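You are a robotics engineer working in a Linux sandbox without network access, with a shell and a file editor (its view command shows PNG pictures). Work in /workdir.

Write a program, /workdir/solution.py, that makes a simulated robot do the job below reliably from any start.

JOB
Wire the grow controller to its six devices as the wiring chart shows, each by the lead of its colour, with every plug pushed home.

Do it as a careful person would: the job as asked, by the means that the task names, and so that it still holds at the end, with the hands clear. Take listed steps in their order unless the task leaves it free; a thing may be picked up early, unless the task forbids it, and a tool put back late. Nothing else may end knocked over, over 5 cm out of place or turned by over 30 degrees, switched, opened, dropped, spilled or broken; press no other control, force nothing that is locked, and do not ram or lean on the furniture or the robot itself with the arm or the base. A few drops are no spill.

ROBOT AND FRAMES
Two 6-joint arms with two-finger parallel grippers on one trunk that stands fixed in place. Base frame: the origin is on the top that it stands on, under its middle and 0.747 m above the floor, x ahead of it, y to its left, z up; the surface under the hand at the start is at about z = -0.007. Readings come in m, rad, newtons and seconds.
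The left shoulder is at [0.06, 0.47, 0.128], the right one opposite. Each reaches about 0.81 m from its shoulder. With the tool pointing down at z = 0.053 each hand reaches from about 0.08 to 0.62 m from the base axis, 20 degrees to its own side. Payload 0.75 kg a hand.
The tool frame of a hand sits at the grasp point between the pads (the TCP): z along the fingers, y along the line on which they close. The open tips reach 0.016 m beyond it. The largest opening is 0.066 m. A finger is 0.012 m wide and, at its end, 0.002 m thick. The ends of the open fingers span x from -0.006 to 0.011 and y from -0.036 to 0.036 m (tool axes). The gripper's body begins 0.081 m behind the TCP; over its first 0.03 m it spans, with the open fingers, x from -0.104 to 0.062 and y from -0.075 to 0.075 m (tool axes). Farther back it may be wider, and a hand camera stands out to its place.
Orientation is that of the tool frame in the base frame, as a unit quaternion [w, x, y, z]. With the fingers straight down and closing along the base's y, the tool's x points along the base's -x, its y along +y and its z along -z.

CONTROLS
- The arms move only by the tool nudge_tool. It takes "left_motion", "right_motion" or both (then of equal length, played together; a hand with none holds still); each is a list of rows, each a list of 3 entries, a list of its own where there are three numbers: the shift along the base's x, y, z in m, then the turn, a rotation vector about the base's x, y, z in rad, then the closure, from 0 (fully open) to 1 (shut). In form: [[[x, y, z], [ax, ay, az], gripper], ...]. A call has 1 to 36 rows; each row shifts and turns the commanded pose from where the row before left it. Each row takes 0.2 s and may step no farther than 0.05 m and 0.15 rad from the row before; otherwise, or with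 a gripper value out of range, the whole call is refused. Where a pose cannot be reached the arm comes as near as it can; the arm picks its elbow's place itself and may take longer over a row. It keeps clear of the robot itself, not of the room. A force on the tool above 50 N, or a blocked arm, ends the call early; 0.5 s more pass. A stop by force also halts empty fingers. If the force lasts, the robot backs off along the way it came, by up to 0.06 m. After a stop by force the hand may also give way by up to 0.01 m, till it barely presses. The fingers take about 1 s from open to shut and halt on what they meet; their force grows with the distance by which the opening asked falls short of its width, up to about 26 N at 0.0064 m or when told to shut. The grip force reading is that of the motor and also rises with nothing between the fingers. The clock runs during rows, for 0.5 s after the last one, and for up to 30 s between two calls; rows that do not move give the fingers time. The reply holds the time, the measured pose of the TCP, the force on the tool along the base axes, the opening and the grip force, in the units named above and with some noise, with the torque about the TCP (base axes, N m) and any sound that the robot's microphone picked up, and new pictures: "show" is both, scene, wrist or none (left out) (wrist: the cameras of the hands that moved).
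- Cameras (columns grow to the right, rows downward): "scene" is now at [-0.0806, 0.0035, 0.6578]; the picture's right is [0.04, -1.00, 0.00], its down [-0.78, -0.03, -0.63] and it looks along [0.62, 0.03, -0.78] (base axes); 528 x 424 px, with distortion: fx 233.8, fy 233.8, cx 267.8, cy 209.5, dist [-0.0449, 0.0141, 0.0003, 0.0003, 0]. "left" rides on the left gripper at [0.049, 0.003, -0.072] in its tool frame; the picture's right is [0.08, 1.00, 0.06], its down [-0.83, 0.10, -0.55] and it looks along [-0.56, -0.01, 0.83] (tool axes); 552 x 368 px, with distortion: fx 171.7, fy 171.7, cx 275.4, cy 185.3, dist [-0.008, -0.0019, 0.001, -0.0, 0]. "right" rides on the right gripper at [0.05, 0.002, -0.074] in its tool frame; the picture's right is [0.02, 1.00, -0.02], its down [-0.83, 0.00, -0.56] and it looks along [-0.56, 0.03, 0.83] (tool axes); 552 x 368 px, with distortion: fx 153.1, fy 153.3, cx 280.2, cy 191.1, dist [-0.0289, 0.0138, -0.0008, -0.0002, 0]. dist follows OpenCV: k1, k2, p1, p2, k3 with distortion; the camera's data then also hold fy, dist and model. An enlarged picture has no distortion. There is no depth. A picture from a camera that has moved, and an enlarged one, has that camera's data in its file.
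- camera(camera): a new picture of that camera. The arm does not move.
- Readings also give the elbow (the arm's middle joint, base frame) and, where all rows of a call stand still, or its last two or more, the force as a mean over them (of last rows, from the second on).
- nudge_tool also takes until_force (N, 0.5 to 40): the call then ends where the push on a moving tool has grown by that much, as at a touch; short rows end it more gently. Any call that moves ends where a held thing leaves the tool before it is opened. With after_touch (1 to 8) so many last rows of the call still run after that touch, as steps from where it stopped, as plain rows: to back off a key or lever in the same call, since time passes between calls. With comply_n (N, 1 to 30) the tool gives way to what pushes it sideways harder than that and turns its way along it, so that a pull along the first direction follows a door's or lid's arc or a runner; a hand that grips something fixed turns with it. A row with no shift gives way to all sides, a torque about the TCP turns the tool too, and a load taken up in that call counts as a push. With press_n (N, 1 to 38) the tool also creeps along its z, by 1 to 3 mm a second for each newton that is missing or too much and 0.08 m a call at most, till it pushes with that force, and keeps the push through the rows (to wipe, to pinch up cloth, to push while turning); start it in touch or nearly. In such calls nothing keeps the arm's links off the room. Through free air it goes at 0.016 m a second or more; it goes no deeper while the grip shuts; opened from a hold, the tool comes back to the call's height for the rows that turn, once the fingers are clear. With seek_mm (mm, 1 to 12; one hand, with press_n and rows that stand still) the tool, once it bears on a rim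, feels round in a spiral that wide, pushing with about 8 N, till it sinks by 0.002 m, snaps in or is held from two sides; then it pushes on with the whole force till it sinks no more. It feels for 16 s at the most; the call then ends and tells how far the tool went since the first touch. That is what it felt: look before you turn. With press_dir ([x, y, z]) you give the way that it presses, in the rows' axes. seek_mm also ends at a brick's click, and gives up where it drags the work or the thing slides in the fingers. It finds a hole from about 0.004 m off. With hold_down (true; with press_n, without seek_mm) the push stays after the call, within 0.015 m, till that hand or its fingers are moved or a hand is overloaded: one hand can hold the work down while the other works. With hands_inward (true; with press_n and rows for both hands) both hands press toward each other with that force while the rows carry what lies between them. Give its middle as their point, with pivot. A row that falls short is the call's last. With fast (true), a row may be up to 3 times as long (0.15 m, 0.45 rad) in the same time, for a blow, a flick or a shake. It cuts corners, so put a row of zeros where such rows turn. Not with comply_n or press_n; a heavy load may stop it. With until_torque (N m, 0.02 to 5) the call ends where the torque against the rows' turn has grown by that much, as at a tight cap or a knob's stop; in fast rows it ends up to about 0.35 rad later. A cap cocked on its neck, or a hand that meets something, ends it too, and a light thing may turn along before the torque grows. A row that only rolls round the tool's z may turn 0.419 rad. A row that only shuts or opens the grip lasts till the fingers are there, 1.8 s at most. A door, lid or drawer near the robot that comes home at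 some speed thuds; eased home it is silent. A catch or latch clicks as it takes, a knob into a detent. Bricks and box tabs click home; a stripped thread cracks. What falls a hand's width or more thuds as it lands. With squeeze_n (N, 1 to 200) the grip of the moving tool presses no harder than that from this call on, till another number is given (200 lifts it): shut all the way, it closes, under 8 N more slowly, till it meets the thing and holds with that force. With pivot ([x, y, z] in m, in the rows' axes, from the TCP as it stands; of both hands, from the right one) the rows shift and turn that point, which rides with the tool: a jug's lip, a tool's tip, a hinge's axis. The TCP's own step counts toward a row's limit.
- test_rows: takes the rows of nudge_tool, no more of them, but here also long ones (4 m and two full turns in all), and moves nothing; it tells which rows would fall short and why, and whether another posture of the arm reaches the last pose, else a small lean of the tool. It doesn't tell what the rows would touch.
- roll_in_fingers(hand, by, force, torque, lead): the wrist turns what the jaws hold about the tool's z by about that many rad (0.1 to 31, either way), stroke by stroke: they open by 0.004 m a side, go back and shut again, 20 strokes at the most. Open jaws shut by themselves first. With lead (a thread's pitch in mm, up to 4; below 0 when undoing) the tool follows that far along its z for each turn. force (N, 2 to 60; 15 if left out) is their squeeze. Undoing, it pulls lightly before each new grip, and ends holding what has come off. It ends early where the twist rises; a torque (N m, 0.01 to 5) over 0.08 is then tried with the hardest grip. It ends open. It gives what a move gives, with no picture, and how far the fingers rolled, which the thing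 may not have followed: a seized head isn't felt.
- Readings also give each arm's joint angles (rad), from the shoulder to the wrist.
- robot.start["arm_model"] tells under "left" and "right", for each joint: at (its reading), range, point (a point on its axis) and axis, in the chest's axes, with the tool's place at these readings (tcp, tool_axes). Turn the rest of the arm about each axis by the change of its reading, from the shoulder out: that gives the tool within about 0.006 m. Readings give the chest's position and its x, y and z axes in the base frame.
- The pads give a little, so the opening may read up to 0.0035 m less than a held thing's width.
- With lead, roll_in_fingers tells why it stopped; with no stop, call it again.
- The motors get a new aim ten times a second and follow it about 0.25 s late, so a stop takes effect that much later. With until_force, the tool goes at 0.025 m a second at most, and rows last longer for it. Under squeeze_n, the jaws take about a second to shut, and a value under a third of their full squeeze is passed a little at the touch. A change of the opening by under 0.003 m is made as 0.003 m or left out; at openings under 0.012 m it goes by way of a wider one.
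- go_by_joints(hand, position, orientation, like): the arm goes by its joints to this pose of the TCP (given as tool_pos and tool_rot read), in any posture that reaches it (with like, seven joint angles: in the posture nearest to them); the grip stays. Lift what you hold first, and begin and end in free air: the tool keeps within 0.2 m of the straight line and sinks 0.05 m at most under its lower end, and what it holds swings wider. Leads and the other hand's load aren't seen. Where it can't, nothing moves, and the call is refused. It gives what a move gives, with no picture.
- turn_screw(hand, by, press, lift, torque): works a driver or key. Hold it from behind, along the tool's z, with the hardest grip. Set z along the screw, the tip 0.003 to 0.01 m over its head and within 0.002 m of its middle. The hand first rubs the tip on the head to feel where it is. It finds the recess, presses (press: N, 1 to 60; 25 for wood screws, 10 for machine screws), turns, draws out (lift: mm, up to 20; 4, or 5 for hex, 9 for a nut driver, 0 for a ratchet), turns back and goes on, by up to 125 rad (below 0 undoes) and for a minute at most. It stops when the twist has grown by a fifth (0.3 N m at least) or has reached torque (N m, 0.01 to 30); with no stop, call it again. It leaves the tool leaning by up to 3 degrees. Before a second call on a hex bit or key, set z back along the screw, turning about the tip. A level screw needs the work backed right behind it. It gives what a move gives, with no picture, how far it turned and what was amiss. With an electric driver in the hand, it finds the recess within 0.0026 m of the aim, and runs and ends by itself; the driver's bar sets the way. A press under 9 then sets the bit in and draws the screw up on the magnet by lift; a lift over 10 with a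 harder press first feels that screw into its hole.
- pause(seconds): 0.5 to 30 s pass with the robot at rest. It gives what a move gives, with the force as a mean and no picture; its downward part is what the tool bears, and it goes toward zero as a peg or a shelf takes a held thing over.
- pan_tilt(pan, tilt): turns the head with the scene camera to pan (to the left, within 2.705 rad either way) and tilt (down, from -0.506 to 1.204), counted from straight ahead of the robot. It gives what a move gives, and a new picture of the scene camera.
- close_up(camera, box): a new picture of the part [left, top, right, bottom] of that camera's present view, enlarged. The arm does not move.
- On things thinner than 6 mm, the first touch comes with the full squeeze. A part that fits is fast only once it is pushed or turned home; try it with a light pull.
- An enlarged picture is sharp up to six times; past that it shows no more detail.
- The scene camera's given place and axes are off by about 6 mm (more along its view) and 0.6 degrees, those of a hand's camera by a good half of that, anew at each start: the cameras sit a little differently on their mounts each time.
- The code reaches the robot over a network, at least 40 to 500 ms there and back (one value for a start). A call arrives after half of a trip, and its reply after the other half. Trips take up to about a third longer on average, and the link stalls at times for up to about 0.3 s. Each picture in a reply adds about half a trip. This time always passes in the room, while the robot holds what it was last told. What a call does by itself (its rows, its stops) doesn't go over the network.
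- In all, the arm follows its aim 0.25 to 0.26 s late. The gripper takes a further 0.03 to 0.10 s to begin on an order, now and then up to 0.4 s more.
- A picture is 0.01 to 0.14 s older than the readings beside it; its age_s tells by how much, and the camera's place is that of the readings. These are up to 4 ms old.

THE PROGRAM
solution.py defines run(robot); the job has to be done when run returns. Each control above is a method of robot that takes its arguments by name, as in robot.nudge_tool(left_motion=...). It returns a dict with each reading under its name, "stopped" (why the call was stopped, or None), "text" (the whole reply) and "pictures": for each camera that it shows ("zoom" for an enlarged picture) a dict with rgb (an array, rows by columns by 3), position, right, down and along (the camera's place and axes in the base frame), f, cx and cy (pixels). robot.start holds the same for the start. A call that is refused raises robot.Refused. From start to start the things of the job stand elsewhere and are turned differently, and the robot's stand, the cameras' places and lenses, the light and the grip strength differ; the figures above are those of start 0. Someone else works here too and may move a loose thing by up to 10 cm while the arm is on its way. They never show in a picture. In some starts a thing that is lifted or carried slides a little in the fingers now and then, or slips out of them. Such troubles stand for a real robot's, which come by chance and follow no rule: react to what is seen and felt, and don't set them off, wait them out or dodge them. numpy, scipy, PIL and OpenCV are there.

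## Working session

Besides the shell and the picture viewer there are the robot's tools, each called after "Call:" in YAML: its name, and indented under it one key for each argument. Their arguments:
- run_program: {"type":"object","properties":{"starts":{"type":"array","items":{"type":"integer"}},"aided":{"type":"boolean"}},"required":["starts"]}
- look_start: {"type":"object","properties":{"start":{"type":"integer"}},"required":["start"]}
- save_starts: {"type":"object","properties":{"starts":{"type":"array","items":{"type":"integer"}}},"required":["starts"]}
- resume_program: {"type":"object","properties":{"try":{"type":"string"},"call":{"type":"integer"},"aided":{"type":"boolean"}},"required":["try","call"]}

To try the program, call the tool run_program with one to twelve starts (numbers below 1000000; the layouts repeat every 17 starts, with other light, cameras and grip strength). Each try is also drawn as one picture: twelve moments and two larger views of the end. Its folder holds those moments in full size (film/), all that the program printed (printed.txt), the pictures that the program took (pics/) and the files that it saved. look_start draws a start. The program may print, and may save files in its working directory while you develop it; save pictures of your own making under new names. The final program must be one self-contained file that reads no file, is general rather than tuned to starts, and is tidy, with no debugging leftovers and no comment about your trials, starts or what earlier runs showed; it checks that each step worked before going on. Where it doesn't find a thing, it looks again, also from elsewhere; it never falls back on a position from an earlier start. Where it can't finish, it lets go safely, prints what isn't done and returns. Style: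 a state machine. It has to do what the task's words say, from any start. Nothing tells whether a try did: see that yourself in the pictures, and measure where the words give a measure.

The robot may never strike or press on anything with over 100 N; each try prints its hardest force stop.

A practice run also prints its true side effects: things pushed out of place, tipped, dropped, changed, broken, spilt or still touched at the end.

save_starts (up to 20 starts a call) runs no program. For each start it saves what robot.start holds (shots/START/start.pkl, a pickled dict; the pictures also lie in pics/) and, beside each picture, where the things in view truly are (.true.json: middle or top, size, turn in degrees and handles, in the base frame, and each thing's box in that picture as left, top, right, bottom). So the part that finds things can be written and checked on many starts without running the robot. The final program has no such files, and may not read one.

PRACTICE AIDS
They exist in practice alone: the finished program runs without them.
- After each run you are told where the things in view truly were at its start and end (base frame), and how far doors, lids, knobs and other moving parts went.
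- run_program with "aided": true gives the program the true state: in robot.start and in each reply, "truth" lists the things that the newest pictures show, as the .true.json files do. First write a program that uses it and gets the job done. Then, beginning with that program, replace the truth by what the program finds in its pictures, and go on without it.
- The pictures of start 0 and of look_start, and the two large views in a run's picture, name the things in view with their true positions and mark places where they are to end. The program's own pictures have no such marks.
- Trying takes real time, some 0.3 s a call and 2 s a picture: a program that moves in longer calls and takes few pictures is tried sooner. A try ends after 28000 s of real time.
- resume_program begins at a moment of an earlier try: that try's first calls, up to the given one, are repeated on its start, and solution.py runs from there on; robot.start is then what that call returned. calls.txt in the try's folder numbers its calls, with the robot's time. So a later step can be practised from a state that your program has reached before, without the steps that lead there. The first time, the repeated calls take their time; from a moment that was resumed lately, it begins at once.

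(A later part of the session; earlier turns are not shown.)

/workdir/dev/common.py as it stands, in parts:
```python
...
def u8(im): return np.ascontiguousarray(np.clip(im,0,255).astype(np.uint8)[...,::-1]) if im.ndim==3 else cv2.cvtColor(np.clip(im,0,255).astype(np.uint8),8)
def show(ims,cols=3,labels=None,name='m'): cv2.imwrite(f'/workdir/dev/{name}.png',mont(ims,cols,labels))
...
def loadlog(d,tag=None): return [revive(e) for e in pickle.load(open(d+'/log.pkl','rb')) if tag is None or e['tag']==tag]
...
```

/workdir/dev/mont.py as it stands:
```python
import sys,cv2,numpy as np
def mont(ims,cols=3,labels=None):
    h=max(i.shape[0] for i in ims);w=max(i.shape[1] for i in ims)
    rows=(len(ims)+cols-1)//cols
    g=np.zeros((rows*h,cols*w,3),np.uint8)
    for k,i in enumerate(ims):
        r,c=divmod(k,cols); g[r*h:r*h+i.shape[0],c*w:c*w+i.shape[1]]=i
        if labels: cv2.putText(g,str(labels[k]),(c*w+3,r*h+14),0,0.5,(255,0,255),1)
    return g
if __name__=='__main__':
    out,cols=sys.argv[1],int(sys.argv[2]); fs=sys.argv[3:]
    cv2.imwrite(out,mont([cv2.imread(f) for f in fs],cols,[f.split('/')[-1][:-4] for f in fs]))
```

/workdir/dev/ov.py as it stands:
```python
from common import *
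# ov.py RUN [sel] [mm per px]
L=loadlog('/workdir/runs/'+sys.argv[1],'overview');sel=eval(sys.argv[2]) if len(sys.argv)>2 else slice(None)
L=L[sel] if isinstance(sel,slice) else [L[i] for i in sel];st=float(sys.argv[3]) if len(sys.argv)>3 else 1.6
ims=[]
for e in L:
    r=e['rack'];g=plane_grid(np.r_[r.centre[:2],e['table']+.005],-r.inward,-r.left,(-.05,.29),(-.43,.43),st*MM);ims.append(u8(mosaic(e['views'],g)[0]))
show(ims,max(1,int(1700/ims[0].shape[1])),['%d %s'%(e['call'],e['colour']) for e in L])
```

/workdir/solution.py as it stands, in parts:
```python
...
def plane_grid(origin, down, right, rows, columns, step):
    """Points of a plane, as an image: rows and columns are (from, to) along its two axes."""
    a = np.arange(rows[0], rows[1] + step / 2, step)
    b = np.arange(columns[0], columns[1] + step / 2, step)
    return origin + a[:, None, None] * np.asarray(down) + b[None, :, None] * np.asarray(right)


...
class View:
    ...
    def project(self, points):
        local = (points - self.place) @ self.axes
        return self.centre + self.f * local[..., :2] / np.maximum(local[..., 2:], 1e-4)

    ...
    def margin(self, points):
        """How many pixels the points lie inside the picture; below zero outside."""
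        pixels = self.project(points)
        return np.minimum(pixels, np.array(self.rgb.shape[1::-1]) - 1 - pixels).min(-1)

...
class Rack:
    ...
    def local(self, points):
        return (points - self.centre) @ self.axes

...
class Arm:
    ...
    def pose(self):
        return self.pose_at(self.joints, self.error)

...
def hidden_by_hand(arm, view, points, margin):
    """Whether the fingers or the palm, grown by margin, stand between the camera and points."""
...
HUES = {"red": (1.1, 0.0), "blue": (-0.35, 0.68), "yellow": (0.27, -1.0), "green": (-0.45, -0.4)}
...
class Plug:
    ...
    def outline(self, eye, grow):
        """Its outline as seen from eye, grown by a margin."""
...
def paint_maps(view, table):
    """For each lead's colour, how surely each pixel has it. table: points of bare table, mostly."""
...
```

View /workdir/dev/m.png

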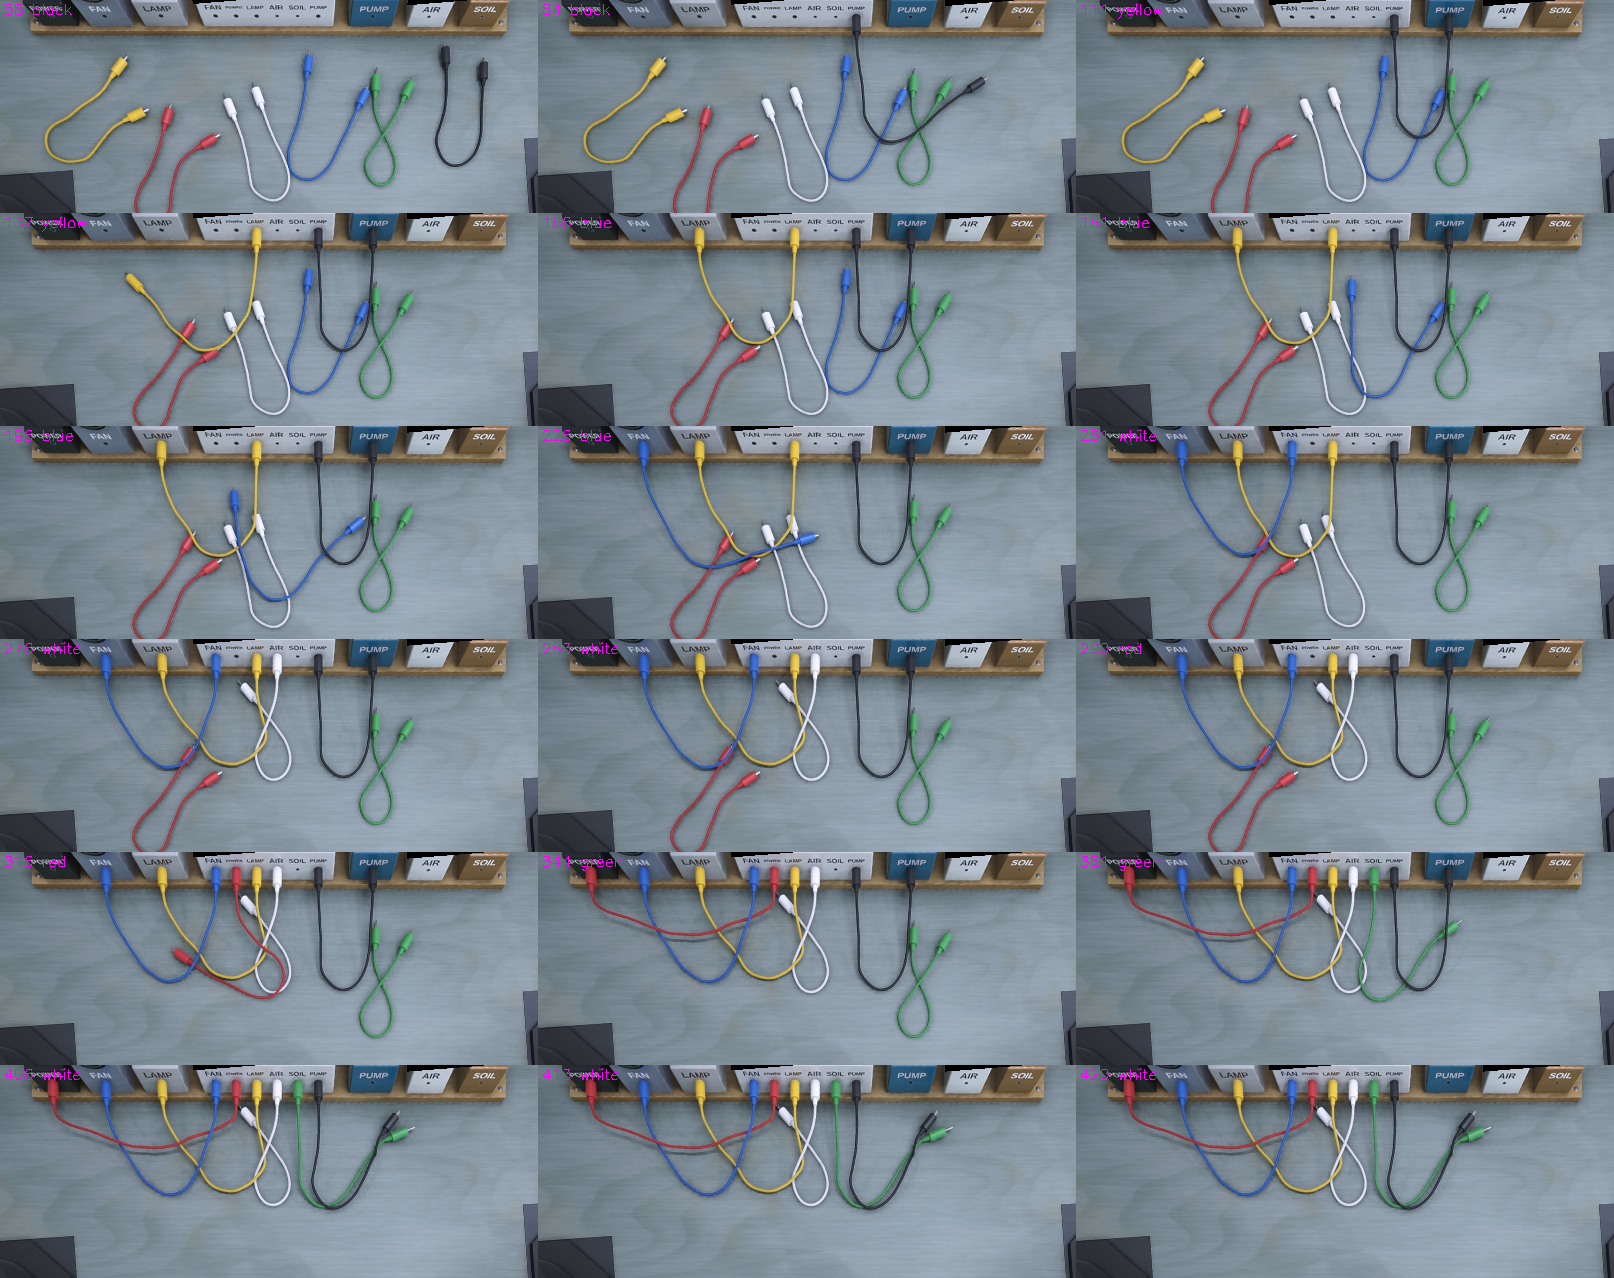

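```bash
cd /workdir && cat > dev/sum.py <<'E'
import sys,re
# compact digest of a try's log: one line per pick
for d in sys.argv[1:]:
    print('==',d);line=''
    for l in open('/workdir/runs/%s/log.txt'%d):
        l=l.rstrip();m=re.match(r'(\d+)-(\d+) (\d+)s (\w+)>(\w+) ?(.*)',l)
        if m:
            a,b,t,s0,s1,x=m.groups()
            if s0=='choose': print(line);line=a+' '+re.sub(r' +',' ',re.sub(r' (open|sc) \S+| roll -?0| tilt 20|\.(?=[ \]])| r 6\.\d| r 7\.0| at| off -1','',x))[:90].replace('left','L').replace('right','R')+':'
            elif 'TROUBLE' in x: line+=' !%s@%s %s'%(s0,b,x[8:50])
            elif s0=='approach': line+=' c'+re.search(r'cost (\S+)',x)[1]
            elif s0=='pick': line+=' w'+x.split()[1]
            elif s0 not in('carry','enter','press_home','let_go','survey','calibrate'): line+=' '+s0
        elif l.startswith('    to (3'): line+=' >'
        elif l.startswith('    to'): line+='.'
        elif 'heard' in l: line+=' '+l.split('heard: ')[1];snap=True
        elif l.startswith('    push') and line.endswith('snap'): line+=l.split()[1]+'N/'+l.split('(')[1].split()[0]
        elif l.startswith('calls') or 'Error' in l: line+='\n'+l
        elif 'STOP' in l: line+=' STOP'
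        if len(line)>400: line=line[:330]+'~'
    print(line)
E
python dev/sum.py 018_start18 018_start31 | head -48; cd dev; python - <<'E'
from common import *
L=[e for e in pickle.load(open('../runs/018_start18/log.pkl','rb')) if e['tag']=='call']
T={};t=0;R=[]
for e in L:
    T.setdefault(e['name'],[]).append(e['dt'])
    if e['name']=='nudge_tool':
        n=len([v for k,v in e['kw'].items() if 'motion' in k][0]);R.append((n,e['r']['time']-t-n*.2-.5,1,e['dt']));t=e['r']['time']
print({k:(len(v),round(sum(v))) for k,v in T.items()});R=np.array(R);print(R.sum(0),np.linalg.lstsq(R[:,:3],R[:,3],rcond=None)[0])
E
python ov.py 018_start31 "slice(0,18)"
```

```text
== 018_start18

56 R black->5 [ -41 -281] h 3 cost 1.8: c2.0 w12.2.. > snap8N/12.3
80 R black->9 [ -87 -269] h -57 cost 0.8: c1.0 w12.2... > snap10N/12.5
107 L yellow->2 [-135 211] h -65 cost 3.1: c0.5 w12.2. > snap8N/9.6
133 L yellow->8 [-62 214] h 43 off -3 tilt 30 cost 1.1: c1.7 w11.9... > snap10N/9.4
162 L blue->7 [-56 -62] h -7 cost 0.7: c2.8 w5.9 lay_down
177 L blue->7 [-72 -11] h -1 cost 1.0: c2.9 w5.3 lay_down
192 L blue->7 [-69 55] h 4 cost 0.9: c2.3 w12.2.. > snap18N/14.3
222 L blue->0 [-130 0] h -72 cost 2.6: c0.6 w12.2. > snap8N/9.4
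247 L white->3 [-122 63] h 19 cost 0.7: c1.9 w11.9. > snap10N/14.7
272 R white->10 [-35 33] h 39 r 2.3 off -89 tilt -0 cost 6.8: !approach@278 the white plug is not where it was seen recover
279 R white->10 [-35 33] h 39 r 2.3 off -89 tilt -0 cost 6.8: !approach@285 the white plug is not where it was seen recover
286 L red->1 [-174 92] h -55 cost 2.3: c0.9 w11.9.. > snap8N/9.5
312 L red->6 [-117 138] h 54 cost 1.7: c0.7 w11.9... > snap10N/10.2
340 R green->4 [ -95 -219] h -31 cost 0.5: c1.4 w12.2.. >... > snap12N/15.4
377 R green->11 [ -74 -166] h -53 off -8 tilt 30 cost 3.0: c2.6 w13.2 STOP !carry@389 the right arm was stopped: stopped in row  recover STOP !lay_down@391 the right arm was stopped: stopped in row  recover STOP !lay_down@393 the right arm was stopped: stopped in row  recover STOP !lay_down@395 the right arm was stopped: stopped~ pop recover lay_down
402 R white->10 [-32 33] h 41 r 2.3 off -89 tilt -0 cost 6.8: !approach@408 the white plug is not where it was seen recover
409 R white->10 [-32 33] h 39 r 2.3 off -89 tilt -0 cost 6.7: !approach@415 the white plug is not where it was seen recover
416 : finish
calls 420 real 1349 sim 873.9
== 018_start31

52 R black->9 [ -40 -308] h -10 off -3 tilt 30 cost 1.8: c2.7 STOP w11.7.. > snap12N/11.9
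77 R black->5 [ -41 -183] h -15 off -8 tilt 30 cost 3.5: c4.3 w11.7... >... >... >... > snap14N/11.3
135 L yellow->2 [-66 201] h 10 cost 0.8: c1.3 w11.7... > snap10N/10.1
165 L yellow->8 [-167 193] h 80 cost 2.0: c0.3 w11.7... > snap10N/9.6
195 L blue->7 [-80 -41] h -5 r 3.5 off -20 cost 3.1: c3.6 w5.1 lay_down
210 L blue->0 [-79 -42] h -41 cost 1.2: c1.3 w11.7... >.. > snap10N/9.7
247 L blue->7 [-50 150] h 16 r 3.5 off -20 cost 2.9: c3.4 w6.2 lay_down
262 L blue->7 [-74 202] h 41 off -5 cost 1.7: c1.5 w11.7. > snap12N/10.1
290 L white->3 [-34 55] h -4 off 2 tilt 30 cost 3.6: c5.7 w11.7. > snap14N/15.8
318 R white->10 [-31 10] h 20 r 3.5 off -22 tilt 30 cost 6.6: c7.6 w2.3 lay_down
333 R white->10 [-53 -25] h -27 off -8 tilt 30 cost 2.6: !approach@339 the white plug is not where it was seen recover
340 R white->10 [-53 -25] h -27 off -8 tilt 30 cost 2.6: !approach@346 the white plug is not where it was seen recover
347 L red->1 [-84 84] h 13 r 2.3 off -45 tilt -0 cost 4.0: c6.1 !pick@357 the fingers missed the red plug recover
358 L red->6 [-39 147] h -116 off 3 tilt -0 roll 24 cost 10.9: thud !approach@364 the red plug is not where it was seen recover
365 R green->4 [-114 -141] h -10 r 2.3 off -30 tilt -0 cost 3.2: c3.5 w4.7 lay_down
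380 R green->11 [-103 -153] h -29 cost 0.4: c1.4 w11.7... > snap14N/13.6
411 R green->4 [-140 -188] h 70 cost 3.1: c0.5 w11.7. > STOP STOP STOP snap30N/14.0 STOP
447 R white->10 [-51 -23] h -37 r 3.5 off -22 tilt 30 cost 3.3: c4.0 !pick@457 the fingers missed the white plug recover STOP
458 TROUBLE the R arm was stopped: stopped in row 10 (R hand): the force on the tool p: recover STOP
460 TROUBLE the R arm was stopped: stopped in row 5 (R hand): the force on the tool pa: recover STOP
461 TROUBLE the R arm was stopped: stopped in row 3 (R hand): the force on the tool pa: recover
462 : STOP !finish@462 the right arm was stopped: stopped in row  recover
463 : STOP !finish@463 the right arm was stopped: stopped in row  recover
464 : STOP !finish@464 the right arm was stopped: stopped in row  recover
465 : STOP !finish@465 the right arm was stopped: stopped in row  recover
{'nudge_tool': (302, 1207), 'pan_tilt': (1, 2), 'close_up': (117, 110)}
[2344.    254.1   302.   1206.56] [ 0.25 -0.75  2.7 ]Exception ignored on flushing sys.stdout:
BrokenPipeError: [Errno 32] Broken pipe
```

View /workdir/dev/m.png

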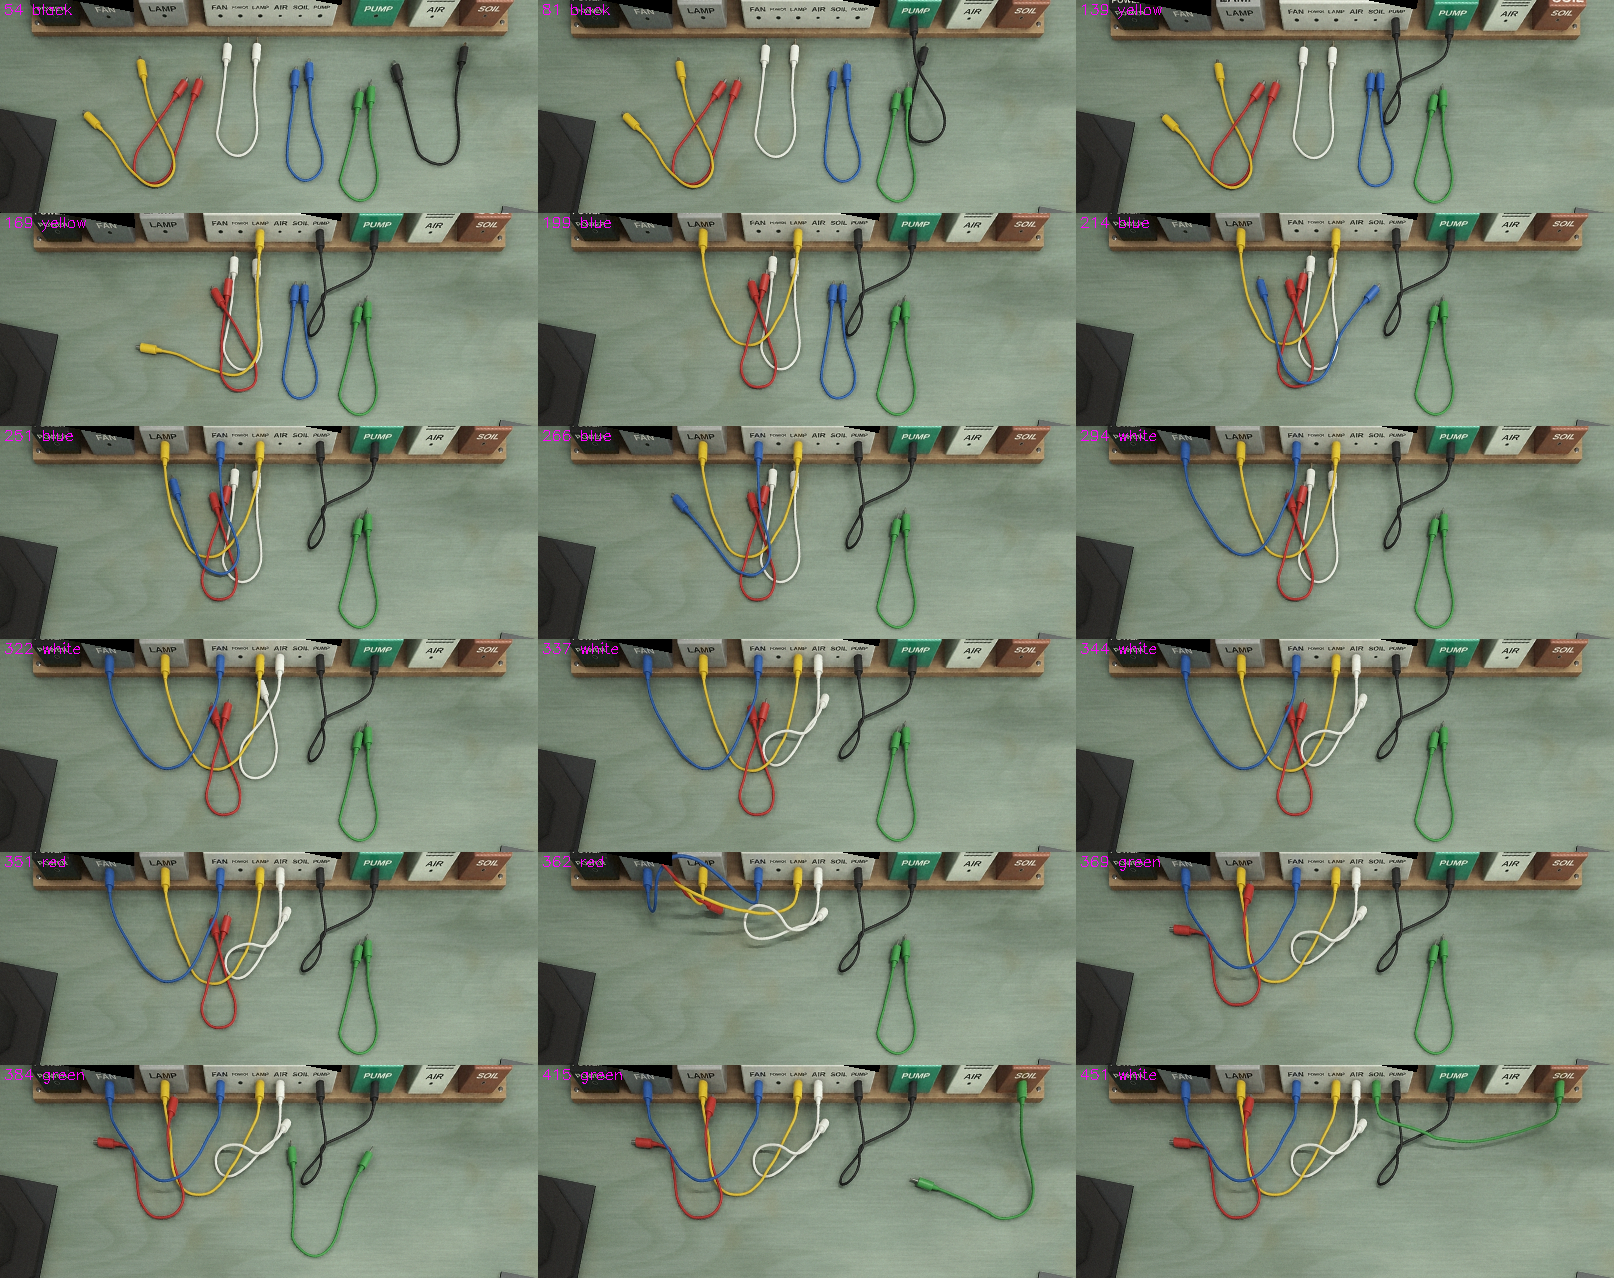

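```bash
cd /workdir && tail -1 runs/018_start31/log.txt; ls -l --time-style=full-iso runs/018_start{18,31}/{log.txt,solution.py} | cut -c30-; grep -A32 "^411-" runs/018_start31/log.txt | cut -c1-140 | grep -v "^41"
cd dev; cat > snaps.py <<'E'
from common import *
# snaps.py RUN call,call,.. [scale]   (wrist views, with fitted outline)
L=loadlog('/workdir/runs/'+sys.argv[1],'snap');calls=[int(x) for x in sys.argv[2].split(',')]
L=[min(L,key=lambda e:abs(e['call']-c)) for c in calls];sc=float(sys.argv[3]) if len(sys.argv)>3 else .6;ims=[]
for e in L:
    v=e['view'];im=u8(v.rgb);p=e.get('plug')
    if e.get('fit'): place,axes=e['arm'].pose;h=e['fit'];p=replace(h,middle=place+axes@h.middle,axis=axes@h.axis)
    if p:
        for x in v.project(p.outline(v.place,0))[0]: cv2.circle(im,tuple(int(k*16) for k in x),22,(255,0,255),-1,cv2.LINE_AA,4)
    ims.append(cv2.resize(im,None,fx=sc,fy=sc,interpolation=cv2.INTER_AREA)[::-1,::-1])
show(ims,int(1700/(552*sc)),['%d %s'%(e['call'],e['name']) for e in L])
E
python snaps.py 018_start18 69,95,122,168,183,278,383,208 .75; cp m.png a.png; python snaps.py 018_start31 83,92,201,339,353,427,453,324 .75; python -c "
import cv2,numpy as np
cv2.imwrite('m.png',np.vstack([cv2.imread('a.png'),cv2.imread('m.png')]))"
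```

```text
calls 570 real 1983 sim 894.9
9 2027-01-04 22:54:35.624227467 +0000 runs/018_start18/log.txt
5 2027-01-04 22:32:05.966482655 +0000 runs/018_start18/solution.py
6 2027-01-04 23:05:09.972254223 +0000 runs/018_start31/log.txt
5 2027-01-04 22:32:05.556749672 +0000 runs/018_start31/solution.py
    held mid (1.0 -0.1 12.3) tilt 21.3 yaw 0.8 sc 0.69 w 11.7 tip (-33.8 -1.1 25.0)
    held mid (0.8 -0.1 12.8) tilt 20.8 yaw 0.7 sc 0.68 w 11.7 tip (-14.6 0.3 -0.5)
423-426 713s carry>enter 
    to (-4.0 0.0 0.0) tip (-3.9 0.3 -0.2)
    to (3.0 0.0 0.0) tip (3.0 -0.1 -0.6)
    push 2 tip (3.3 -0.2 -0.5) F 8 w 11.7
    push 4 tip (4.4 -0.2 -0.8) F 22 w 11.7
427-430 722s enter>press_home 
    push 6 tip (5.5 -0.4 -0.6) F 18 w 11.7
    push 8 tip (8.0 -0.4 -0.5) F 15 w 11.7
    push 10 tip (9.5 -0.4 -0.5) F 22 w 11.7
    push 12 tip (9.5 -0.5 -0.4) F 34 w 11.7
    push 14 tip (9.5 -0.3 -0.3) F 30 w 11.7
    push 16 tip (9.7 -0.4 -0.1) F 46 w 11.7
    push 18 tip (9.6 -0.3 0.2) F 28 w 11.7
    push 20 tip (9.6 -0.3 0.6) F 31 w 12.1
    push 22 tip (9.6 -0.3 1.0) F 39 w 12.1
    push 24 tip (9.8 -0.2 1.7) F 36 w 12.1
  [441] STOP stopped in row 3 (right hand): the force on the tool passed its limit at 50 N (the readings are from after the stop); the comma
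    push 26 tip (10.1 1.1 1.5) F 10 w 12.1
  [442] STOP stopped in row 6 (right hand): the force on the tool passed its limit at 50 N (the readings are from after the stop); the comma
    push 28 tip (10.3 1.4 2.1) F 14 w 12.1
  [443] STOP stopped in row 7 (right hand): the force on the tool passed its limit at 50 N (the readings are from after the stop); the comma
  [443] heard: snap
    push 30 tip (14.0 2.3 4.4) F 17 w 12.1
    push 32 tip (14.1 0.7 5.2) F 48 w 12.1
  [445] STOP stopped in row 2 (right hand): the force on the tool passed its limit at 50 N (the readings are from after the stop); the comma
    push 0 tip (14.6 2.2 4.7) F 13 w 12.1
431-445 741s press_home>let_go 
446-446 742s let_go>choose 
```

View /workdir/dev/m.png

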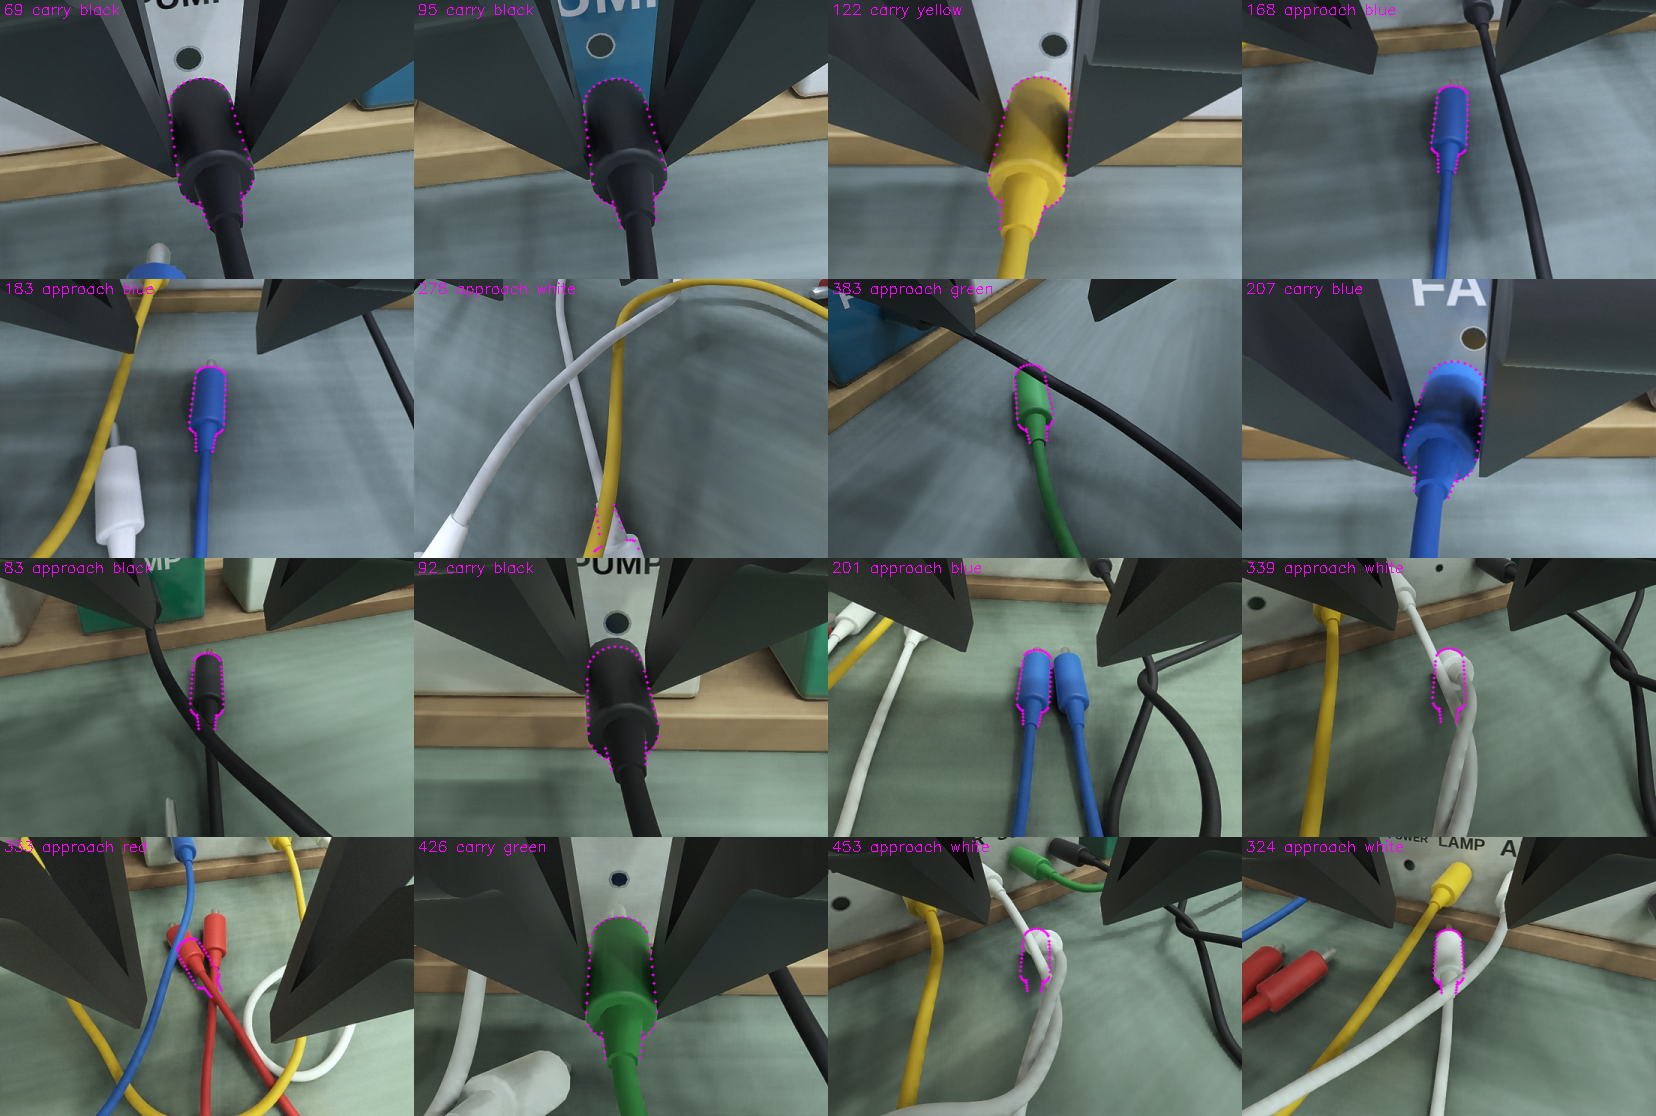

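```bash
cd /workdir && for d in runs/013_start*; do echo $(stat -c %y $d/solution.py | cut -c12-19) $(stat -c %y $d/log.txt | cut -c12-19) $(tail -1 $d/log.txt); done; cd dev; cat > t_any.py <<'E'
from common import *
ims=[];lab=[]
for run,calls in eval(sys.argv[1]):
    L=loadlog('/workdir/runs/'+run,'snap')
    for c in calls:
        e=min(L,key=lambda e:abs(e['call']-c));v=e['view'];r=e['rack'];p=e['plug']
        g=plane_grid(np.r_[e['arm'].pose[0][:2],e['table']+.007],[1,0,0],[0,1,0],(-.08,.08),(-.08,.08),.002).reshape(-1,3)
        g=g[(v.margin(g)>0)&~hidden_by_hand(e['arm'],v,g,.002)&(r.local(g)[:,0]<-.015)];P=paint_maps(v,g)
        m=np.dstack([P['white'],P['black'],np.max([P[c] for c in HUES],0)])*255
        ims+=[cv2.resize(u8(x),None,fx=.5,fy=.5,interpolation=cv2.INTER_AREA)[::-1,::-1] for x in (v.rgb,m)];lab+=[str(e['call']),'']
show(ims,6,lab)
E
python t_any.py "[('018_start18',[60,86,168,183,198,207,69,383,253]),('018_start31',[83,92,201,339,296,305])]"
```

```text
21:59:02 22:01:01 calls 76 real 117 sim 140.4
21:58:48 22:00:39 calls 74 real 110 sim 131.3
21:58:53 22:00:21 calls 68 real 88 sim 104.7
21:59:10 22:00:48 calls 74 real 97 sim 101.1
21:58:16 21:59:56 calls 72 real 100 sim 125.2
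21:58:15 21:59:41 calls 74 real 85 sim 97.3
21:58:48 22:00:12 calls 72 real 83 sim 100.8
21:58:28 22:00:06 calls 72 real 97 sim 118.3
21:59:08 22:00:46 calls 72 real 98 sim 107.8
21:58:09 21:59:39 calls 74 real 89 sim 109.5
21:58:46 22:00:12 calls 70 real 86 sim 100.9
21:58:16 21:59:47 calls 74 real 90 sim 109.7
```

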